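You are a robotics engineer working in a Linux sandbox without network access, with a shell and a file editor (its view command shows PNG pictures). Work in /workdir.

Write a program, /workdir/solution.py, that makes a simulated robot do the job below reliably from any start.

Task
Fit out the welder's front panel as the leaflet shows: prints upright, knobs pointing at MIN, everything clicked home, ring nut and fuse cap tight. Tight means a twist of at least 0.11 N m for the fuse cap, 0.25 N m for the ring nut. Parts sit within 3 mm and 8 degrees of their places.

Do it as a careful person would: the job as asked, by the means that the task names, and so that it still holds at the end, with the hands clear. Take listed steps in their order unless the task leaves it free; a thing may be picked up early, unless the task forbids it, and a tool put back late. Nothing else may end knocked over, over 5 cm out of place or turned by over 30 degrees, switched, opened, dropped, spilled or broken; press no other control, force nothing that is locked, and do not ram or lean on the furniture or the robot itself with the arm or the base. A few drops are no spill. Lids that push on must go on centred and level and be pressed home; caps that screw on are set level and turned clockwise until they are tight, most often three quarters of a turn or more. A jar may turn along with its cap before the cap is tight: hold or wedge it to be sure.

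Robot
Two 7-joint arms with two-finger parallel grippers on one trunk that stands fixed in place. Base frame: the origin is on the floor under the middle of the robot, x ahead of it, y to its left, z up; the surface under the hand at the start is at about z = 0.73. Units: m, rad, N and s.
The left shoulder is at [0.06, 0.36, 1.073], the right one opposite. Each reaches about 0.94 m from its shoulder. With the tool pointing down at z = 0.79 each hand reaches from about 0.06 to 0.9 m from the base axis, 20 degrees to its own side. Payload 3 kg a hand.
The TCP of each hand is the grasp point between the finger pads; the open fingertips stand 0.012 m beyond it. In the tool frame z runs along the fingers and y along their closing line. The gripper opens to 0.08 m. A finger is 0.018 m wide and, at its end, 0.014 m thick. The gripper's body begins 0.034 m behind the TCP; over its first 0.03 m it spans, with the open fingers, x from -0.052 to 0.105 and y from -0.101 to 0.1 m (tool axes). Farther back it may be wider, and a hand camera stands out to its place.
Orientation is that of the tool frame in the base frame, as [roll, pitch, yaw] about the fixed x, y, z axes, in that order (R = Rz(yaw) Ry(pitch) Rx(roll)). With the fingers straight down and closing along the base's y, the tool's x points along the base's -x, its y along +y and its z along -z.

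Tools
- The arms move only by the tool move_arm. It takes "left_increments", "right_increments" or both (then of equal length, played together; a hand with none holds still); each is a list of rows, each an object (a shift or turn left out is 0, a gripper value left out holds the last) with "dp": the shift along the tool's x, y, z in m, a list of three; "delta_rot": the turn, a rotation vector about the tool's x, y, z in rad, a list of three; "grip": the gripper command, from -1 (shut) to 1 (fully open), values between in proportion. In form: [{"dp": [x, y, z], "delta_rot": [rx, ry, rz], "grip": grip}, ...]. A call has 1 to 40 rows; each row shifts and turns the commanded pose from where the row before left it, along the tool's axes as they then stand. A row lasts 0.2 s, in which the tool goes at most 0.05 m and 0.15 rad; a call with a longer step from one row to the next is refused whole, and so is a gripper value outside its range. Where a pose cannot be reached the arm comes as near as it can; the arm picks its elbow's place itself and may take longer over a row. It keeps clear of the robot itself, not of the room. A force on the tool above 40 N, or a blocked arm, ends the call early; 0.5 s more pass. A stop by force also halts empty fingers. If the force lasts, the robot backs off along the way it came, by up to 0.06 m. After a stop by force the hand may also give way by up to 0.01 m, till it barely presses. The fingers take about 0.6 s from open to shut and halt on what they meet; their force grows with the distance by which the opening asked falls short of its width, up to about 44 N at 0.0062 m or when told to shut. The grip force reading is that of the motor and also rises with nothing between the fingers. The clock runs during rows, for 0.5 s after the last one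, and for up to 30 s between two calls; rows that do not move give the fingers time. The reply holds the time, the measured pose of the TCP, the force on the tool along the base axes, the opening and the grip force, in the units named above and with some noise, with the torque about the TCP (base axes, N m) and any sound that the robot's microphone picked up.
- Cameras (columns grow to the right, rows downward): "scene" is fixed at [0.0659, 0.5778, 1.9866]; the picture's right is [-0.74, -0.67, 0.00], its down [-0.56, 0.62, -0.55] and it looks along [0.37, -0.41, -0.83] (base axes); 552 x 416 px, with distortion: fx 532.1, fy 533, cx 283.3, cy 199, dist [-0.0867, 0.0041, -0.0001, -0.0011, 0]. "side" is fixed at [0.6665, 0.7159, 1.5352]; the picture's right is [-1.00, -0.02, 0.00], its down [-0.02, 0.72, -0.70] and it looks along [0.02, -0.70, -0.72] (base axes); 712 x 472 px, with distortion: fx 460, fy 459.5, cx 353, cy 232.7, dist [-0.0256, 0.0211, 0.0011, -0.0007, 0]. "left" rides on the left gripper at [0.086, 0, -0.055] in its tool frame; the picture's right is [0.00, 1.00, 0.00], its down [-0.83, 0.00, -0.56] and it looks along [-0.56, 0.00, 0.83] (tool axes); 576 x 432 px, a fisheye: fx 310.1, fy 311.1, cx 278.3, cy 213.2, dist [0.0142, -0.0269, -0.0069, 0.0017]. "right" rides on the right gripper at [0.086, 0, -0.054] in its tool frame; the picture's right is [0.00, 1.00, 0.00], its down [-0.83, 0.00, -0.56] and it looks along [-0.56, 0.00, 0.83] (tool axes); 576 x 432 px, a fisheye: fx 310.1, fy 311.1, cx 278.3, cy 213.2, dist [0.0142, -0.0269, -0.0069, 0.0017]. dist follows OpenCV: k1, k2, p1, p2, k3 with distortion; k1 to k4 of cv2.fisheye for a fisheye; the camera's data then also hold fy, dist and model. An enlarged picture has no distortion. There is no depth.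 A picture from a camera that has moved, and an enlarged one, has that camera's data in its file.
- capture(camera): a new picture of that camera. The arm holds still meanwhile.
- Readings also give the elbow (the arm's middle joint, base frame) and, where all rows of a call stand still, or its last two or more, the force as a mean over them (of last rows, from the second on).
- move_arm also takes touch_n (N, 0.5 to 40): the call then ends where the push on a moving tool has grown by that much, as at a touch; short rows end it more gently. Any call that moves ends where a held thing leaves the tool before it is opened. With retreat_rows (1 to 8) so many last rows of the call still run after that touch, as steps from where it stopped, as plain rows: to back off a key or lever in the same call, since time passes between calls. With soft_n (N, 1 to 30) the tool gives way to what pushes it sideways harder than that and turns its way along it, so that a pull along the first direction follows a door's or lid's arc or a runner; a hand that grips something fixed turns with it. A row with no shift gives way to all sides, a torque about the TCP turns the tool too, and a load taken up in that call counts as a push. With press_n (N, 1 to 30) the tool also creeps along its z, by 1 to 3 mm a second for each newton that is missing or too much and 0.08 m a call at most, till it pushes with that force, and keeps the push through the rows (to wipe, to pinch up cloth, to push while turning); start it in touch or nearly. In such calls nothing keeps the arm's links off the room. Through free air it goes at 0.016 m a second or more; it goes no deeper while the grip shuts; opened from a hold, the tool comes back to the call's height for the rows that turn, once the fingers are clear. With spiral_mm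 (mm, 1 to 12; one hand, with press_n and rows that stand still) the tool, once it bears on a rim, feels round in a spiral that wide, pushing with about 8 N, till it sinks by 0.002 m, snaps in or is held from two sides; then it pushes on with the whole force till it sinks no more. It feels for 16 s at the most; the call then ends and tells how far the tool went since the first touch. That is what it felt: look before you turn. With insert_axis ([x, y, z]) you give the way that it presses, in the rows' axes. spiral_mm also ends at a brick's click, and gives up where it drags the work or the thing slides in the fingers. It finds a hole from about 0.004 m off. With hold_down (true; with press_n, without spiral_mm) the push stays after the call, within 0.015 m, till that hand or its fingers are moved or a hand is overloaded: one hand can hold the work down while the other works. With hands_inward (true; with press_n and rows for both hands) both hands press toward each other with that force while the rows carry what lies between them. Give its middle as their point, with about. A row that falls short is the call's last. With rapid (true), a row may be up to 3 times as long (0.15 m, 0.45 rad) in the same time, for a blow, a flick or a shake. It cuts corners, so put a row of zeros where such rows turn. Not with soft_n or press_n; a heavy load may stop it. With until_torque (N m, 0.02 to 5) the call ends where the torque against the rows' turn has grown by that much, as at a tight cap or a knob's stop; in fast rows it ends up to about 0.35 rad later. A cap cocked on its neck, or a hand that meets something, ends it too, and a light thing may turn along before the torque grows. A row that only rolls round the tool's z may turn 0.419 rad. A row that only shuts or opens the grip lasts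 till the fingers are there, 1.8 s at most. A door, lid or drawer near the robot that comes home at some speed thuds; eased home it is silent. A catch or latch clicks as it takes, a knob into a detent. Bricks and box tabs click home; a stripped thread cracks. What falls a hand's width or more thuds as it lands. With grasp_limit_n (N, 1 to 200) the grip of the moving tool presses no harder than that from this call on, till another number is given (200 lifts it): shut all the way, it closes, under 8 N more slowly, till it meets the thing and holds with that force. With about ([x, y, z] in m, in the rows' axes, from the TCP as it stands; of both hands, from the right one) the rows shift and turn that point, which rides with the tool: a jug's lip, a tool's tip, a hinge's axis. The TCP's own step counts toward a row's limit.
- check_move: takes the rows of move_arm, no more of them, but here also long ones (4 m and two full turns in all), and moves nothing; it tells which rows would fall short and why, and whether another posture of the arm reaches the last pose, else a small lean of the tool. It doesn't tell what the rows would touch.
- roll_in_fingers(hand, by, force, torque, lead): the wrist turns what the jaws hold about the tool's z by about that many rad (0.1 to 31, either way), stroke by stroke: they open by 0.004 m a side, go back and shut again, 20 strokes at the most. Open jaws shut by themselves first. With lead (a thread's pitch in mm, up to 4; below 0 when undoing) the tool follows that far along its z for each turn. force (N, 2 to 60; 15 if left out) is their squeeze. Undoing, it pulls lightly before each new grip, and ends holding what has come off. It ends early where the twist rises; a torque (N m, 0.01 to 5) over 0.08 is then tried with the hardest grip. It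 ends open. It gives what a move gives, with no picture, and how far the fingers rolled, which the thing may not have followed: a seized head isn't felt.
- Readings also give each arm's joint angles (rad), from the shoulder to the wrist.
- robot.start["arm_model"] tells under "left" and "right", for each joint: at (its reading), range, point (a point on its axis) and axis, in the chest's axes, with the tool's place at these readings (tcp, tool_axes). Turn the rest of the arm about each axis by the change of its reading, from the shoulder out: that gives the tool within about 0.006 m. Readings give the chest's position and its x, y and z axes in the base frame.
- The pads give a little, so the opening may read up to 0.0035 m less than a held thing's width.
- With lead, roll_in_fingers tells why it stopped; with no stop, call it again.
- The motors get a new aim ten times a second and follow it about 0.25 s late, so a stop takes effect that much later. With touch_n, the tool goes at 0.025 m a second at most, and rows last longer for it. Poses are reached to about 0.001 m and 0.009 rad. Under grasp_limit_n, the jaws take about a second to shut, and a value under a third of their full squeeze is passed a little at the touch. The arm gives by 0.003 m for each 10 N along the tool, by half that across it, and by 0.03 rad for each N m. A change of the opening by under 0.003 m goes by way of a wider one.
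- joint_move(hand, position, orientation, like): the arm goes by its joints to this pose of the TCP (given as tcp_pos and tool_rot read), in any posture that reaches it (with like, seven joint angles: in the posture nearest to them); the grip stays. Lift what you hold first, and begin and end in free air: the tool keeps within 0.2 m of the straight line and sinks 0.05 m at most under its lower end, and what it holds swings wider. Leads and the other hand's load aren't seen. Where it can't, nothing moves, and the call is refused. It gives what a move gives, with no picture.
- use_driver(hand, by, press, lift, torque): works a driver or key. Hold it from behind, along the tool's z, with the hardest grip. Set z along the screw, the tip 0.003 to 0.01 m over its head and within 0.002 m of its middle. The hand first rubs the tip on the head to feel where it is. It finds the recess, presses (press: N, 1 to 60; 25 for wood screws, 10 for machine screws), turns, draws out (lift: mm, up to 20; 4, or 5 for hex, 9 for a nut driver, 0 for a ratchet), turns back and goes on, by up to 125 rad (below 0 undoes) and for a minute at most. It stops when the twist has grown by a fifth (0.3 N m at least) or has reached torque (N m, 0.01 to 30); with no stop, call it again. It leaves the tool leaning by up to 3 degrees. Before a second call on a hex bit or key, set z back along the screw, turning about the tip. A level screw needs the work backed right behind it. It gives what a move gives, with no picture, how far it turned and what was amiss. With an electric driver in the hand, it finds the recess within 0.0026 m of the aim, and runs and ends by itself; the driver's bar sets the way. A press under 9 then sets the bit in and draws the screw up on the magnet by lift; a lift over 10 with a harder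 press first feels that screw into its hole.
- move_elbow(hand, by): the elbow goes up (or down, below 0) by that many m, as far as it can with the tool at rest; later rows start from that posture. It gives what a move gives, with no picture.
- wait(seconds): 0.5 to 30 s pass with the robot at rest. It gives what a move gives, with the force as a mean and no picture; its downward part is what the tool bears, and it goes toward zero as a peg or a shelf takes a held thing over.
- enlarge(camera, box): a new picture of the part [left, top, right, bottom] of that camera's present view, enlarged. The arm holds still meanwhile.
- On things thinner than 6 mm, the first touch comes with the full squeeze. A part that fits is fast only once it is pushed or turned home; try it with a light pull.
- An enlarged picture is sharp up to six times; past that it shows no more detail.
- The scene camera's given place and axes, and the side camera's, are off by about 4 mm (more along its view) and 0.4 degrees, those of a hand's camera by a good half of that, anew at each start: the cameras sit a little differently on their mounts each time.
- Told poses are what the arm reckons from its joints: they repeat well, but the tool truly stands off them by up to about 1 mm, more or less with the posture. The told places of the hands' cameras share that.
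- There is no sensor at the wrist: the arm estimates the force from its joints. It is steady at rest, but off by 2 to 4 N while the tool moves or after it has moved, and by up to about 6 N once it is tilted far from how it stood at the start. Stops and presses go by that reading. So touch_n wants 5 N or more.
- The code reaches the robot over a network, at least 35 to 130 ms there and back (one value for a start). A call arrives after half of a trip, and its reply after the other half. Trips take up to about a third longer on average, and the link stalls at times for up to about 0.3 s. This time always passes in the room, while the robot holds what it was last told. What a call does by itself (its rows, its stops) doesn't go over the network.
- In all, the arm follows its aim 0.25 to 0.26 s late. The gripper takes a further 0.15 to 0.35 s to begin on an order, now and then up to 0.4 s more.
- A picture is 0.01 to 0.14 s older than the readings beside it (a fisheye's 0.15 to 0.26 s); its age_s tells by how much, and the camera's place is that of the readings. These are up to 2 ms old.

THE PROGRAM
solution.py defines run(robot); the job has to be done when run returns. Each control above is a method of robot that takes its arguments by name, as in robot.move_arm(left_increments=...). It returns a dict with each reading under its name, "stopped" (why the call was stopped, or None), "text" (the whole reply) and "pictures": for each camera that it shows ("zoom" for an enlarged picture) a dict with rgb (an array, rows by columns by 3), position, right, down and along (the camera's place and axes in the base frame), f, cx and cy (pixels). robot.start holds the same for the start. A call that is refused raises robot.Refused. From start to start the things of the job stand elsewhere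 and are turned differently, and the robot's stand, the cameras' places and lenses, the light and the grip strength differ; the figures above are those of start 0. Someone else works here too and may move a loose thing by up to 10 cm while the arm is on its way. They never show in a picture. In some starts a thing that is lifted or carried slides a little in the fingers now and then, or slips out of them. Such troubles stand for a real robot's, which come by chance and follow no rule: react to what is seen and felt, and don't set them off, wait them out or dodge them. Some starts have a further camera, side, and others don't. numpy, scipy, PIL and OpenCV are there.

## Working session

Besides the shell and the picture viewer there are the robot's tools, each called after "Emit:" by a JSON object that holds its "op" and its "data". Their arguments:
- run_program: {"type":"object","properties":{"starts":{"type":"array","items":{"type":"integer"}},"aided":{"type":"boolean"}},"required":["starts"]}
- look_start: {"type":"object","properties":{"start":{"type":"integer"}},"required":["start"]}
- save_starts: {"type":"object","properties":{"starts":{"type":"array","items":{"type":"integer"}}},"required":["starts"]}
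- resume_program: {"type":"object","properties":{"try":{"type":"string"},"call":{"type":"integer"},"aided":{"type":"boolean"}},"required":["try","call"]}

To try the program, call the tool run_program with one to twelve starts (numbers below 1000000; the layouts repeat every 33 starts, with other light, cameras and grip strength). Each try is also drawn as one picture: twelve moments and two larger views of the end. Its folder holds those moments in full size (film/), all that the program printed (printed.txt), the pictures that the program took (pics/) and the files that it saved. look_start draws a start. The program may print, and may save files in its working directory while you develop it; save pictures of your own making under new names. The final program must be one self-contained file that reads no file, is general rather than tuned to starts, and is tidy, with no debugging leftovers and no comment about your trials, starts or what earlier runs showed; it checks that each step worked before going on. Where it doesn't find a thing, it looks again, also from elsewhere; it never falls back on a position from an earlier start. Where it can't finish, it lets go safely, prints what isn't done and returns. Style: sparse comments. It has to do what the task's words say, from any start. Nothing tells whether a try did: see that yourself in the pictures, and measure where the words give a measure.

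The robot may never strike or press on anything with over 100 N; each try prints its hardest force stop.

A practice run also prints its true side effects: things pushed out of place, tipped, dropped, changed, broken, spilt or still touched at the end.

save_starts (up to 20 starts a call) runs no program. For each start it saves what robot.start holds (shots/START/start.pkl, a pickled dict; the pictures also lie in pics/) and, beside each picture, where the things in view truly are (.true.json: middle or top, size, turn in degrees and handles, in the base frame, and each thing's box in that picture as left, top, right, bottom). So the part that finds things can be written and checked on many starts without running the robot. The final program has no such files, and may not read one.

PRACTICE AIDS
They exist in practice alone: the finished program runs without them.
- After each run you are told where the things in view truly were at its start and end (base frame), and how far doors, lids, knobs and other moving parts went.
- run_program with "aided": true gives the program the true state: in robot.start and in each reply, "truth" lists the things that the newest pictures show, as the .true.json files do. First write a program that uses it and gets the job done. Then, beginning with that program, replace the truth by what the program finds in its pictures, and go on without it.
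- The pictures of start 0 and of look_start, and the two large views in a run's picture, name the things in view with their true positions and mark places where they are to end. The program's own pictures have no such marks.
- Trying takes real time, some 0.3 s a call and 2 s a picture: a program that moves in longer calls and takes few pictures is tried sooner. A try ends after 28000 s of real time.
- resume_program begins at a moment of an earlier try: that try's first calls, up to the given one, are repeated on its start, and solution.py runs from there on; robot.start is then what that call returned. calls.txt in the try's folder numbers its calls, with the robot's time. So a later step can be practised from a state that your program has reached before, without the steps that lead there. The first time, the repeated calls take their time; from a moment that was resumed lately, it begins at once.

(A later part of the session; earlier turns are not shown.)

Emit:
{"op": "run_program", "data": {"starts": [352,353,355,356,357,358,359,360,361,362]}}

```text
start 352: the program ran to its end; ended at 1862 s after 839 calls; force stops 0; side effects: none; picture: runs/035_start352/film.png
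truly, at the start (base frame, m): insulating bush middle [0.547, -0.466, 0.741], turned -67.0 degrees; torch connector middle [0.623, -0.303, 0.748], turned 33.0 degrees; panel fuse middle [0.719, -0.327, 0.75], turned -85.0 degrees; volt meter middle [0.589, 0.005, 0.742], turned -23.0 degrees; amp meter middle [0.517, 0.104, 0.742], turned 118.0 degrees; gas rocker middle [0.573, -0.072, 0.745], turned -166.0 degrees; power rocker middle [0.842, 0.388, 0.745], turned 169.0 degrees; voltage knob middle [0.691, 0.105, 0.743], turned -3.0 degrees; speed knob middle [0.704, 0.212, 0.763], turned -110.0 degrees; ready lens middle [0.754, -0.502, 0.745], turned 45.0 degrees; overheat lens middle [0.566, -0.366, 0.745], turned 151.0 degrees; minus terminal middle [0.899, 0.37, 0.745], turned -154.0 degrees; plus terminal middle [0.56, 0.251, 0.745], turned -140.0 degrees; ring nut middle [0.86, -0.346, 0.765], turned -85.0 degrees; fuse cap middle [0.728, -0.434, 0.765], turned -85.0 degrees; control parts board middle [0.761, 0.219, 0.742], turned -95.0 degrees
truly, at the end (base frame, m): insulating bush middle [0.701, -0.102, 0.777], turned -4.0 degrees; torch connector middle [0.701, -0.102, 0.788], turned -91.0 degrees; volt meter middle [0.826, 0.018, 0.766], turned -90.0 degrees; amp meter middle [0.826, -0.052, 0.766], turned -89.0 degrees; gas rocker middle [0.826, -0.118, 0.769], turned -90.0 degrees; power rocker middle [0.826, -0.17, 0.769], turned -90.0 degrees; voltage knob middle [0.764, 0.018, 0.782], turned -91.0 degrees; speed knob middle [0.764, -0.052, 0.782], turned -90.0 degrees; ready lens middle [0.776, -0.118, 0.769], turned 76.0 degrees; overheat lens middle [0.776, -0.17, 0.769], turned -179.0 degrees; minus terminal middle [0.694, 0.03, 0.768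], turned 166.0 degrees; plus terminal middle [0.694, -0.022, 0.768], turned -141.0 degrees; ring nut middle [0.7, -0.102, 0.785], turned -79.0 degrees; fuse cap middle [0.704, -0.174, 0.784], turned -87.0 degrees
the volt meter has moved
the ring nut slipped out of the fingers
the fuse cap ended askew
the panel is fitted out

start 353: the program ran to its end; ended at 1195 s after 580 calls; force stops 0; side effects: none; picture: runs/035_start353/film.png
truly, at the start (base frame, m): insulating bush middle [0.634, -0.199, 0.741], turned 158.0 degrees; torch connector middle [0.516, -0.325, 0.748], turned 131.0 degrees; panel fuse middle [0.597, -0.322, 0.75], turned -87.0 degrees; volt meter middle [0.522, -0.058, 0.746], turned -31.0 degrees; amp meter middle [0.851, 0.317, 0.742], turned 160.0 degrees; gas rocker middle [0.781, 0.273, 0.745], turned -166.0 degrees; power rocker middle [0.483, 0.332, 0.745], turned -39.0 degrees; voltage knob middle [0.583, 0.147, 0.744], turned -147.0 degrees; speed knob middle [0.586, 0.258, 0.763], turned 134.0 degrees; ready lens middle [0.467, -0.39, 0.745], turned -26.0 degrees; overheat lens middle [0.447, -0.021, 0.745], turned -44.0 degrees; minus terminal middle [0.493, 0.12, 0.745], turned -32.0 degrees; plus terminal middle [0.39, 0.166, 0.745], turned -55.0 degrees; ring nut middle [0.745, -0.364, 0.765], turned 89.0 degrees; fuse cap middle [0.602, -0.429, 0.765], turned -87.0 degrees; control parts board middle [0.64, 0.285, 0.742], turned -89.0 degrees
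truly, at the end (base frame, m): insulating bush middle [0.601, -0.052, 0.777], turned 151.0 degrees; torch connector middle [0.601, -0.052, 0.788], turned -90.0 degrees; volt meter middle [0.726, 0.068, 0.766], turned -90.0 degrees; amp meter middle [0.726, -0.002, 0.766], turned -90.0 degrees; gas rocker middle [0.726, -0.068, 0.769], turned -90.0 degrees; power rocker middle [0.726, -0.12, 0.769], turned -90.0 degrees; voltage knob middle [0.664, 0.068, 0.782], turned -90.0 degrees; speed knob middle [0.664, -0.002, 0.782], turned -90.0 degrees; ready lens middle [0.676, -0.068, 0.769], turned 15.0 degrees; overheat lens middle [0.676, -0.12, 0.769], turned -84.0 degrees; minus terminal middle [0.594, 0.08, 0.768], turned -23.0 degrees; plus terminal middle [0.594, 0.028, 0.768], turned -75.0 degrees; ring nut middle [0.6, -0.052, 0.785], turned 134.0 degrees; fuse cap middle [0.604, -0.124, 0.784], turned -95.0 degrees
the panel is fitted out

start 355: the program ran to its end; ended at 1146 s after 541 calls; force stops 0; side effects: none; picture: runs/035_start355/film.png
truly, at the start (base frame, m): insulating bush middle [0.564, -0.548, 0.741], turned -16.0 degrees; torch connector middle [0.49, -0.27, 0.748], turned 113.0 degrees; volt meter middle [0.576, -0.242, 0.742], turned -87.0 degrees; amp meter middle [0.616, 0.277, 0.742], turned 129.0 degrees; gas rocker middle [0.911, 0.293, 0.745], turned 30.0 degrees; power rocker middle [0.502, -0.099, 0.745], turned -20.0 degrees; voltage knob middle [0.7, 0.054, 0.763], turned 70.0 degrees; speed knob middle [0.732, 0.224, 0.763], turned -96.0 degrees; ready lens middle [0.681, -0.599, 0.745], turned 57.0 degrees; overheat lens middle [0.896, -0.486, 0.745], turned 45.0 degrees; minus terminal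 middle [0.545, 0.099, 0.745], turned -31.0 degrees; plus terminal middle [0.639, 0.177, 0.745], turned 95.0 degrees; ring nut middle [0.816, -0.449, 0.765], turned -90.0 degrees; fuse cap middle [0.677, -0.525, 0.765], turned -90.0 degrees; torch parts board middle [0.754, -0.449, 0.742], turned -90.0 degrees; control parts board middle [0.796, 0.139, 0.742], turned -96.0 degrees
truly, at the end (base frame, m): insulating bush middle [0.7, -0.202, 0.777], turned 54.0 degrees; torch connector middle [0.701, -0.202, 0.788], turned -90.0 degrees; volt meter middle [0.826, -0.082, 0.766], turned -90.0 degrees; amp meter middle [0.826, -0.152, 0.766], turned -90.0 degrees; gas rocker middle [0.826, -0.218, 0.769], turned -90.0 degrees; power rocker middle [0.826, -0.27, 0.769], turned -91.0 degrees; voltage knob middle [0.764, -0.082, 0.782], turned -90.0 degrees; speed knob middle [0.764, -0.152, 0.782], turned -90.0 degrees; ready lens middle [0.776, -0.218, 0.769], turned 88.0 degrees; overheat lens middle [0.776, -0.27, 0.769], turned -65.0 degrees; minus terminal middle [0.694, -0.07, 0.768], turned -32.0 degrees; plus terminal middle [0.694, -0.122, 0.768], turned 65.0 degrees; ring nut middle [0.7, -0.202, 0.785], turned -63.0 degrees; fuse cap middle [0.704, -0.274, 0.784], turned -86.0 degrees
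the panel is fitted out

start 356: the program ran to its end; ended at 1076 s after 563 calls; force stops 0; side effects: none; picture: runs/035_start356/film.png
truly, at the start (base frame, m): insulating bush middle [0.79, -0.068, 0.745], turned -90.0 degrees; torch connector middle [0.424, -0.188, 0.748], turned -47.0 degrees; panel fuse middle [0.574, -0.239, 0.75], turned -90.0 degrees; volt meter middle [0.422, 0.37, 0.742], turned -159.0 degrees; amp meter middle [0.622, 0.495, 0.742], turned 104.0 degrees; gas rocker middle [0.877, 0.35, 0.745], turned -135.0 degrees; power rocker middle [0.745, 0.471, 0.745], turned 76.0 degrees; voltage knob middle [0.59, 0.249, 0.763], turned 1.0 degrees; speed knob middle [0.585, 0.331, 0.763], turned 153.0 degrees; ready lens middle [0.826, -0.251, 0.745], turned 178.0 degrees; overheat lens middle [0.485, -0.133, 0.745], turned 111.0 degrees; minus terminal middle [0.488, 0.27, 0.745], turned 134.0 degrees; plus terminal middle [0.431, 0.159, 0.745], turned -68.0 degrees; ring nut middle [0.712, -0.27, 0.765], turned -90.0 degrees; fuse cap middle [0.574, -0.346, 0.765], turned -90.0 degrees; torch parts board middle [0.65, -0.27, 0.742], turned -90.0 degrees
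truly, at the end (base frame, m): insulating bush middle [0.6, -0.002, 0.777], turned 113.0 degrees; torch connector middle [0.6, -0.002, 0.788], turned -90.0 degrees; volt meter middle [0.726, 0.118, 0.766], turned -90.0 degrees; amp meter middle [0.726, 0.048, 0.766], turned -90.0 degrees; gas rocker middle [0.726, -0.018, 0.769], turned -90.0 degrees; power rocker middle [0.726, -0.07, 0.769], turned -89.0 degrees; voltage knob middle [0.664, 0.118, 0.782], turned -91.0 degrees; speed knob middle [0.664, 0.048, 0.782], turned -88.0 degrees; ready lens middle [0.676, -0.018, 0.769], turned 138.0 degrees; overheat lens middle [0.676, -0.07, 0.769], turned 71.0 degrees; minus terminal middle [0.594, 0.13, 0.768], turned 124.0 degrees; plus terminal middle [0.594, 0.078, 0.768], turned -87.0 degrees; ring nut middle [0.6, -0.002, 0.785], turned -108.0 degrees; fuse cap middle [0.604, -0.074, 0.784], turned -92.0 degrees
the gas rocker slipped out of the fingers
the panel is fitted out

start 357: the program ran to its end; ended at 1178 s after 594 calls; force stops 0; side effects: none; picture: runs/035_start357/film.png
truly, at the start (base frame, m): insulating bush middle [0.568, -0.24, 0.745], turned 171.0 degrees; torch connector middle [0.398, -0.173, 0.748], turned 7.0 degrees; panel fuse middle [0.619, -0.401, 0.75], turned -78.0 degrees; volt meter middle [0.919, 0.274, 0.742], turned -136.0 degrees; amp meter middle [0.792, 0.256, 0.742], turned -15.0 degrees; gas rocker middle [0.51, 0.325, 0.745], turned 122.0 degrees; power rocker middle [0.787, 0.101, 0.745], turned 59.0 degrees; voltage knob middle [0.578, 0.101, 0.744], turned 122.0 degrees; speed knob middle [0.578, 0.309, 0.763], turned -90.0 degrees; ready lens middle [0.519, 0.033, 0.745], turned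 122.0 degrees; overheat lens middle [0.532, -0.355, 0.745], turned 4.0 degrees; minus terminal middle [0.43, 0.224, 0.745], turned 162.0 degrees; plus terminal middle [0.788, 0.163, 0.745], turned -20.0 degrees; ring nut middle [0.76, -0.402, 0.765], turned -78.0 degrees; fuse cap middle [0.641, -0.505, 0.765], turned -78.0 degrees; control parts board middle [0.65, 0.23, 0.742], turned -90.0 degrees
truly, at the end (base frame, m): insulating bush middle [0.599, -0.102, 0.777], turned 103.0 degrees; torch connector middle [0.6, -0.102, 0.788], turned -89.0 degrees; panel fuse middle [0.604, -0.174, 0.774], turned -15.0 degrees; volt meter middle [0.726, 0.018, 0.766], turned -90.0 degrees; amp meter middle [0.726, -0.052, 0.766], turned -90.0 degrees; gas rocker middle [0.726, -0.118, 0.769], turned -90.0 degrees; power rocker middle [0.726, -0.17, 0.769], turned -89.0 degrees; voltage knob middle [0.664, 0.018, 0.782], turned -91.0 degrees; speed knob middle [0.664, -0.052, 0.782], turned -90.0 degrees; ready lens middle [0.676, -0.118, 0.769], turned 132.0 degrees; overheat lens middle [0.676, -0.17, 0.769], turned -26.0 degrees; minus terminal middle [0.594, 0.03, 0.768], turned 142.0 degrees; plus terminal middle [0.594, -0.022, 0.768], turned -69.0 degrees; ring nut middle [0.6, -0.102, 0.785], turned -25.0 degrees; fuse cap middle [0.604, -0.174, 0.784], turned -87.0 degrees
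the fingers do not get to the power rocker
the panel is fitted out

start 358: the program ran to its end; ended at 1256 s after 607 calls; force stops 0; side effects: none; picture: runs/035_start358/film.png
truly, at the start (base frame, m): insulating bush middle [0.554, -0.164, 0.741], turned -27.0 degrees; torch connector middle [0.476, -0.202, 0.748], turned 170.0 degrees; panel fuse middle [0.657, -0.335, 0.75], turned -83.0 degrees; volt meter middle [0.882, 0.348, 0.742], turned -100.0 degrees; amp meter middle [0.88, 0.268, 0.742], turned -104.0 degrees; gas rocker middle [0.456, 0.025, 0.745], turned 171.0 degrees; power rocker middle [0.46, 0.117, 0.745], turned 126.0 degrees; voltage knob middle [0.627, 0.195, 0.763], turned 1.0 degrees; speed knob middle [0.634, 0.371, 0.763], turned 157.0 degrees; ready lens middle [0.6, -0.506, 0.745], turned -169.0 degrees; overheat lens middle [0.556, -0.024, 0.745], turned -71.0 degrees; minus terminal middle [0.524, 0.323, 0.745], turned 59.0 degrees; plus terminal middle [0.69, 0.451, 0.745], turned -68.0 degrees; ring nut middle [0.799, -0.348, 0.765], turned -83.0 degrees; fuse cap middle [0.67, -0.441, 0.765], turned -83.0 degrees; torch parts board middle [0.737, -0.356, 0.742], turned -83.0 degrees
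truly, at the end (base frame, m): insulating bush middle [0.65, -0.051, 0.777], turned -7.0 degrees; torch connector middle [0.65, -0.051, 0.788], turned -91.0 degrees; volt meter middle [0.776, 0.068, 0.766], turned -90.0 degrees; amp meter middle [0.776, -0.002, 0.766], turned -89.0 degrees; gas rocker middle [0.776, -0.068, 0.769], turned -89.0 degrees; power rocker middle [0.776, -0.12, 0.769], turned -90.0 degrees; voltage knob middle [0.714, 0.068, 0.782], turned -90.0 degrees; speed knob middle [0.714, -0.002, 0.782], turned -89.0 degrees; ready lens middle [0.726, -0.068, 0.769], turned -60.0 degrees; overheat lens middle [0.726, -0.12, 0.769], turned -111.0 degrees; minus terminal middle [0.644, 0.08, 0.768], turned 66.0 degrees; plus terminal middle [0.644, 0.028, 0.768], turned -127.0 degrees; ring nut middle [0.65, -0.052, 0.785], turned -113.0 degrees; fuse cap middle [0.654, -0.124, 0.784], turned -93.0 degrees
the volt meter has moved
the amp meter does not go in
the panel is fitted out

start 359: the program ran to its end; ended at 1385 s after 661 calls; force stops 0; side effects: none; picture: runs/035_start359/film.png
truly, at the start (base frame, m): insulating bush middle [0.685, -0.503, 0.741], turned -71.0 degrees; torch connector middle [0.48, -0.17, 0.748], turned -93.0 degrees; panel fuse middle [0.571, -0.329, 0.75], turned -86.0 degrees; volt meter middle [0.472, 0.055, 0.742], turned 50.0 degrees; amp meter middle [0.677, 0.408, 0.742], turned -33.0 degrees; gas rocker middle [0.799, 0.181, 0.745], turned 18.0 degrees; power rocker middle [0.465, 0.312, 0.745], turned 22.0 degrees; voltage knob middle [0.578, 0.152, 0.763], turned 0.0 degrees; speed knob middle [0.585, 0.385, 0.739], turned -177.0 degrees; ready lens middle [0.507,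 -0.318, 0.745], turned -176.0 degrees; overheat lens middle [0.795, -0.238, 0.745], turned -94.0 degrees; minus terminal middle [0.77, 0.404, 0.745], turned -135.0 degrees; plus terminal middle [0.781, 0.122, 0.745], turned 31.0 degrees; ring nut middle [0.692, -0.314, 0.765], turned 152.0 degrees; fuse cap middle [0.563, -0.4, 0.765], turned -176.0 degrees; torch parts board middle [0.65, -0.354, 0.742], turned -86.0 degrees
truly, at the end (base frame, m): insulating bush middle [0.601, -0.102, 0.777], turned -5.0 degrees; torch connector middle [0.6, -0.102, 0.788], turned -90.0 degrees; volt meter middle [0.726, 0.018, 0.766], turned -91.0 degrees; amp meter middle [0.726, -0.052, 0.766], turned -90.0 degrees; gas rocker middle [0.726, -0.118, 0.769], turned -90.0 degrees; power rocker middle [0.726, -0.17, 0.769], turned -90.0 degrees; voltage knob middle [0.664, 0.018, 0.782], turned -91.0 degrees; speed knob middle [0.664, -0.052, 0.782], turned -89.0 degrees; ready lens middle [0.676, -0.118, 0.769], turned 175.0 degrees; overheat lens middle [0.676, -0.17, 0.769], turned -84.0 degrees; minus terminal middle [0.594, 0.03, 0.768], turned 154.0 degrees; plus terminal middle [0.594, -0.022, 0.768], turned -19.0 degrees; ring nut middle [0.6, -0.102, 0.785], turned 133.0 degrees; fuse cap middle [0.604, -0.174, 0.784], turned -94.0 degrees
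the ready lens has moved
the fingers missed the ready lens
the speed knob slipped out of the fingers
the panel is fitted out

start 360: the program ran to its end; ended at 1142 s after 564 calls; force stops 0; side effects: none; picture: runs/035_start360/film.png
truly, at the start (base frame, m): insulating bush middle [0.491, -0.221, 0.741], turned -102.0 degrees; torch connector middle [0.415, -0.183, 0.748], turned 113.0 degrees; panel fuse middle [0.56, -0.327, 0.75], turned -91.0 degrees; volt meter middle [0.89, 0.224, 0.742], turned 8.0 degrees; amp meter middle [0.828, 0.375, 0.742], turned 44.0 degrees; gas rocker middle [0.611, 0.356, 0.745], turned 93.0 degrees; power rocker middle [0.58, 0.418, 0.745], turned -114.0 degrees; voltage knob middle [0.578, 0.152, 0.763], turned 0.0 degrees; speed knob middle [0.576, 0.238, 0.763], turned -119.0 degrees; ready lens middle [0.58, -0.519, 0.745], turned 73.0 degrees; overheat lens middle [0.819, -0.338, 0.745], turned -160.0 degrees; minus terminal middle [0.823, 0.172, 0.745], turned -112.0 degrees; plus terminal middle [0.444, 0.091, 0.745], turned 61.0 degrees; ring nut middle [0.699, -0.358, 0.765], turned -91.0 degrees; fuse cap middle [0.573, -0.414, 0.765], turned 102.0 degrees; control parts board middle [0.65, 0.23, 0.742], turned -90.0 degrees
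truly, at the end (base frame, m): insulating bush middle [0.6, -0.102, 0.777], turned -90.0 degrees; torch connector middle [0.601, -0.102, 0.788], turned -91.0 degrees; volt meter middle [0.726, 0.018, 0.766], turned -90.0 degrees; amp meter middle [0.726, -0.052, 0.766], turned -90.0 degrees; gas rocker middle [0.726, -0.118, 0.769], turned -90.0 degrees; power rocker middle [0.726, -0.17, 0.769], turned -90.0 degrees; voltage knob middle [0.664, 0.018, 0.782], turned -90.0 degrees; speed knob middle [0.664, -0.052, 0.782], turned -88.0 degrees; ready lens middle [0.676, -0.118, 0.769], turned 73.0 degrees; overheat lens middle [0.676, -0.17, 0.769], turned -140.0 degrees; minus terminal middle [0.594, 0.03, 0.768], turned -143.0 degrees; plus terminal middle [0.594, -0.022, 0.768], turned 41.0 degrees; ring nut middle [0.6, -0.102, 0.785], turned -114.0 degrees; fuse cap middle [0.604, -0.174, 0.784], turned -97.0 degrees
the gas rocker has moved
the panel is fitted out

start 361: the program ran to its end; ended at 1072 s after 540 calls; force stops 1, the hardest at 40 N; side effects: none; picture: runs/035_start361/film.png
truly, at the start (base frame, m): insulating bush middle [0.835, -0.421, 0.741], turned 139.0 degrees; torch connector middle [0.47, -0.083, 0.748], turned -47.0 degrees; panel fuse middle [0.539, -0.327, 0.75], turned -109.0 degrees; volt meter middle [0.492, 0.101, 0.742], turned 139.0 degrees; amp meter middle [0.597, 0.38, 0.742], turned 45.0 degrees; gas rocker middle [0.412, 0.265, 0.745], turned -113.0 degrees; power rocker middle [0.761, 0.371, 0.745], turned -151.0 degrees; voltage knob middle [0.578, 0.152, 0.763], turned 0.0 degrees; speed knob middle [0.578, 0.309, 0.763], turned -90.0 degrees; ready lens middle [0.458, -0.204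, 0.745], turned -79.0 degrees; overheat lens middle [0.763, -0.291, 0.745], turned 148.0 degrees; minus terminal middle [0.445, 0.034, 0.745], turned 33.0 degrees; plus terminal middle [0.854, 0.239, 0.745], turned 177.0 degrees; ring nut middle [0.661, -0.401, 0.765], turned -109.0 degrees; fuse cap middle [0.512, -0.373, 0.765], turned -143.0 degrees; control parts board middle [0.65, 0.23, 0.742], turned -90.0 degrees
truly, at the end (base frame, m): insulating bush middle [0.599, -0.102, 0.777], turned 158.0 degrees; torch connector middle [0.6, -0.102, 0.788], turned -91.0 degrees; volt meter middle [0.726, 0.018, 0.766], turned -90.0 degrees; amp meter middle [0.726, -0.052, 0.766], turned -91.0 degrees; gas rocker middle [0.726, -0.118, 0.769], turned -90.0 degrees; power rocker middle [0.726, -0.17, 0.769], turned -90.0 degrees; voltage knob middle [0.664, 0.018, 0.782], turned -91.0 degrees; speed knob middle [0.664, -0.052, 0.782], turned -90.0 degrees; ready lens middle [0.676, -0.118, 0.769], turned -19.0 degrees; overheat lens middle [0.676, -0.17, 0.769], turned -172.0 degrees; minus terminal middle [0.594, 0.03, 0.768], turned 29.0 degrees; plus terminal middle [0.594, -0.022, 0.768], turned 148.0 degrees; ring nut middle [0.6, -0.102, 0.785], turned -56.0 degrees; fuse cap middle [0.604, -0.174, 0.784], turned -87.0 degrees
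the torch connector has moved
the panel is fitted out

start 362: the program ran to its end; ended at 1221 s after 665 calls; force stops 0; side effects: none; picture: runs/035_start362/film.png
truly, at the start (base frame, m): insulating bush middle [0.599, -0.155, 0.741], turned 95.0 degrees; torch connector middle [0.464, 0.04, 0.748], turned -136.0 degrees; panel fuse middle [0.58, -0.246, 0.75], turned -92.0 degrees; volt meter middle [0.507, 0.435, 0.742], turned -8.0 degrees; amp meter middle [0.405, 0.44, 0.742], turned 71.0 degrees; gas rocker middle [0.427, 0.187, 0.745], turned -51.0 degrees; power rocker middle [0.919, 0.276, 0.745], turned 138.0 degrees; voltage knob middle [0.593, 0.249, 0.763], turned 4.0 degrees; speed knob middle [0.583, 0.406, 0.763], turned -86.0 degrees; ready lens middle [0.401, -0.382, 0.745], turned -25.0 degrees; overheat lens middle [0.451, -0.046, 0.745], turned 83.0 degrees; minus terminal middle [0.902, 0.357, 0.745], turned -34.0 degrees; plus terminal middle [0.5, 0.188, 0.745], turned 83.0 degrees; ring nut middle [0.718, -0.28, 0.765], turned -92.0 degrees; fuse cap middle [0.577, -0.353, 0.765], turned -92.0 degrees; torch parts board middle [0.656, -0.279, 0.742], turned -92.0 degrees
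truly, at the end (base frame, m): insulating bush middle [0.6, -0.001, 0.777], turned 105.0 degrees; torch connector middle [0.601, -0.001, 0.788], turned -91.0 degrees; volt meter middle [0.726, 0.118, 0.766], turned -90.0 degrees; amp meter middle [0.726, 0.048, 0.766], turned -91.0 degrees; gas rocker middle [0.726, -0.018, 0.769], turned -90.0 degrees; power rocker middle [0.726, -0.07, 0.769], turned -90.0 degrees; voltage knob middle [0.664, 0.118, 0.782], turned -90.0 degrees; speed knob middle [0.664, 0.048, 0.782], turned -90.0 degrees; ready lens middle [0.676, -0.018, 0.769], turned 167.0 degrees; overheat lens middle [0.676, -0.07, 0.769], turned 43.0 degrees; minus terminal middle [0.594, 0.13, 0.768], turned -164.0 degrees; plus terminal middle [0.594, 0.078, 0.768], turned 63.0 degrees; ring nut middle [0.6, -0.002, 0.785], turned -109.0 degrees; fuse cap middle [0.604, -0.074, 0.784], turned -92.0 degrees
the ready lens slipped out of the fingers
the panel is fitted out
```

```bash
cd /workdir; cmp solution.py /tmp/final_v2.py && echo same; wc -l solution.py; ls runs | tail -15; grep -n -i -E "debug|DEV|start [0-9]|trial|earlier run" solution.py | head
```

```text
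same
2436 solution.py
034_start326
034_start330
034_start341
034_start347
034_start350
035_start352
035_start353
035_start355
035_start356
035_start357
035_start358
035_start359
035_start360
035_start361
035_start362
1026:        trial = nudged(shape, pose, x @ freedoms)
1027:        return penalty(trial) - total_score(patches, shape, trial)
1231:    def sunk(trial):
1232:        return 3 * (max(TABLE_Z - apply(trial, shape.hull)[:, 2].min(), 0) / MM) ** 2
1371:                  lambda trial: 20 * max(np.abs(trial - pose)[:3, 3].max() / MM - 3, 0) ** 2)
```

View /workdir/runs/035_start361/film.png

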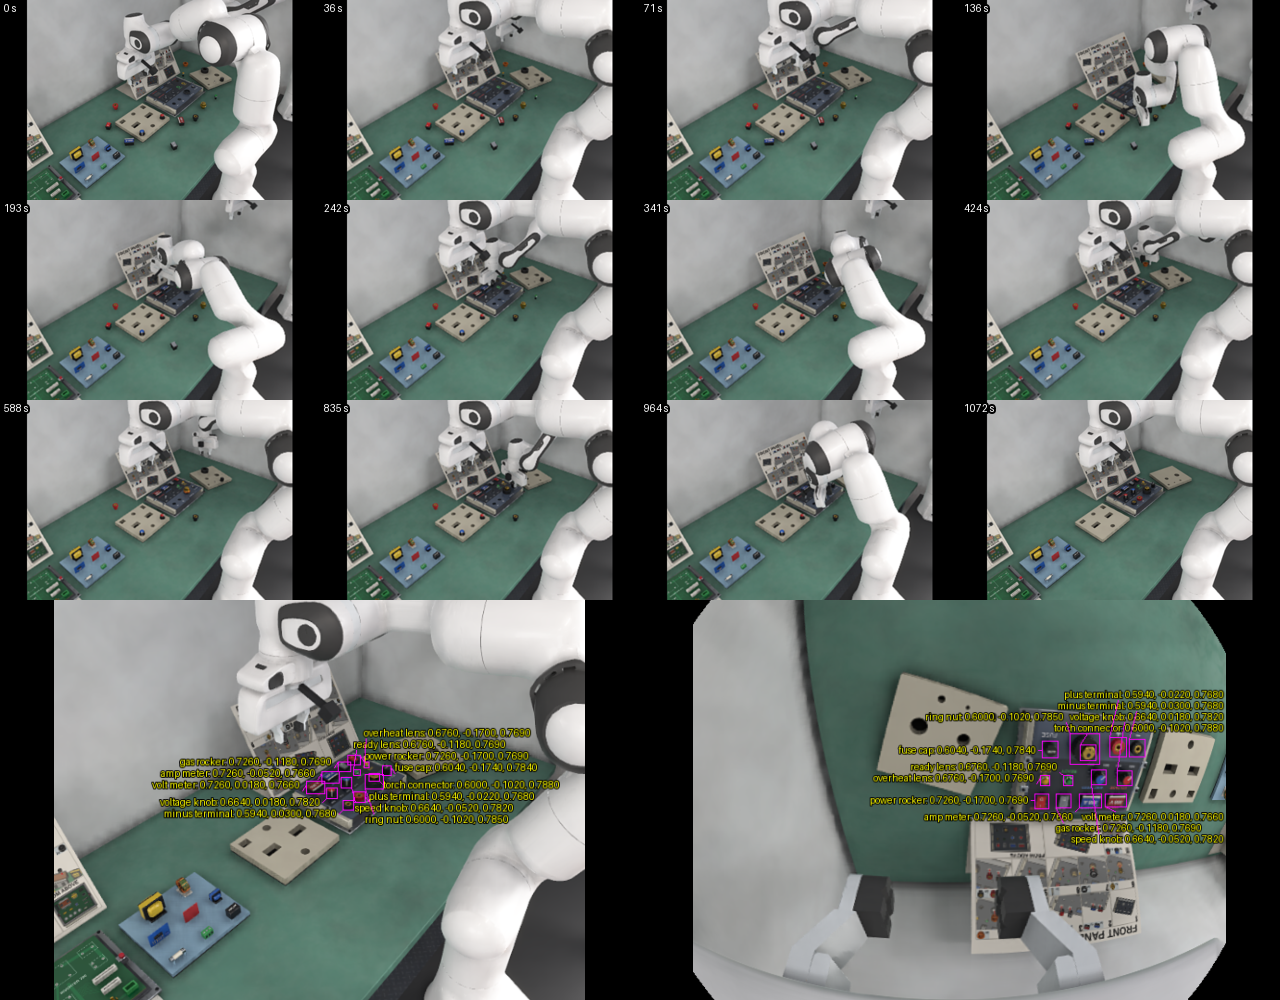

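```bash
cd /workdir/runs/035_start361; ls; cat printed.txt | head -40; wc -l calls.txt; head -5 calls.txt | cut -c1-300; grep -n -i -E "stop|force" calls.txt | cut -c1-260 | head -40
```

```text
calls.txt
film
film.png
pics
printed.txt
solution.py
the torch connector has moved
the panel is fitted out
540 calls.txt
1 1.3 s move_arm
2 2.8 s joint_move
3 3.8 s move_arm
4 5.2 s joint_move
5 8.0 s move_arm
```

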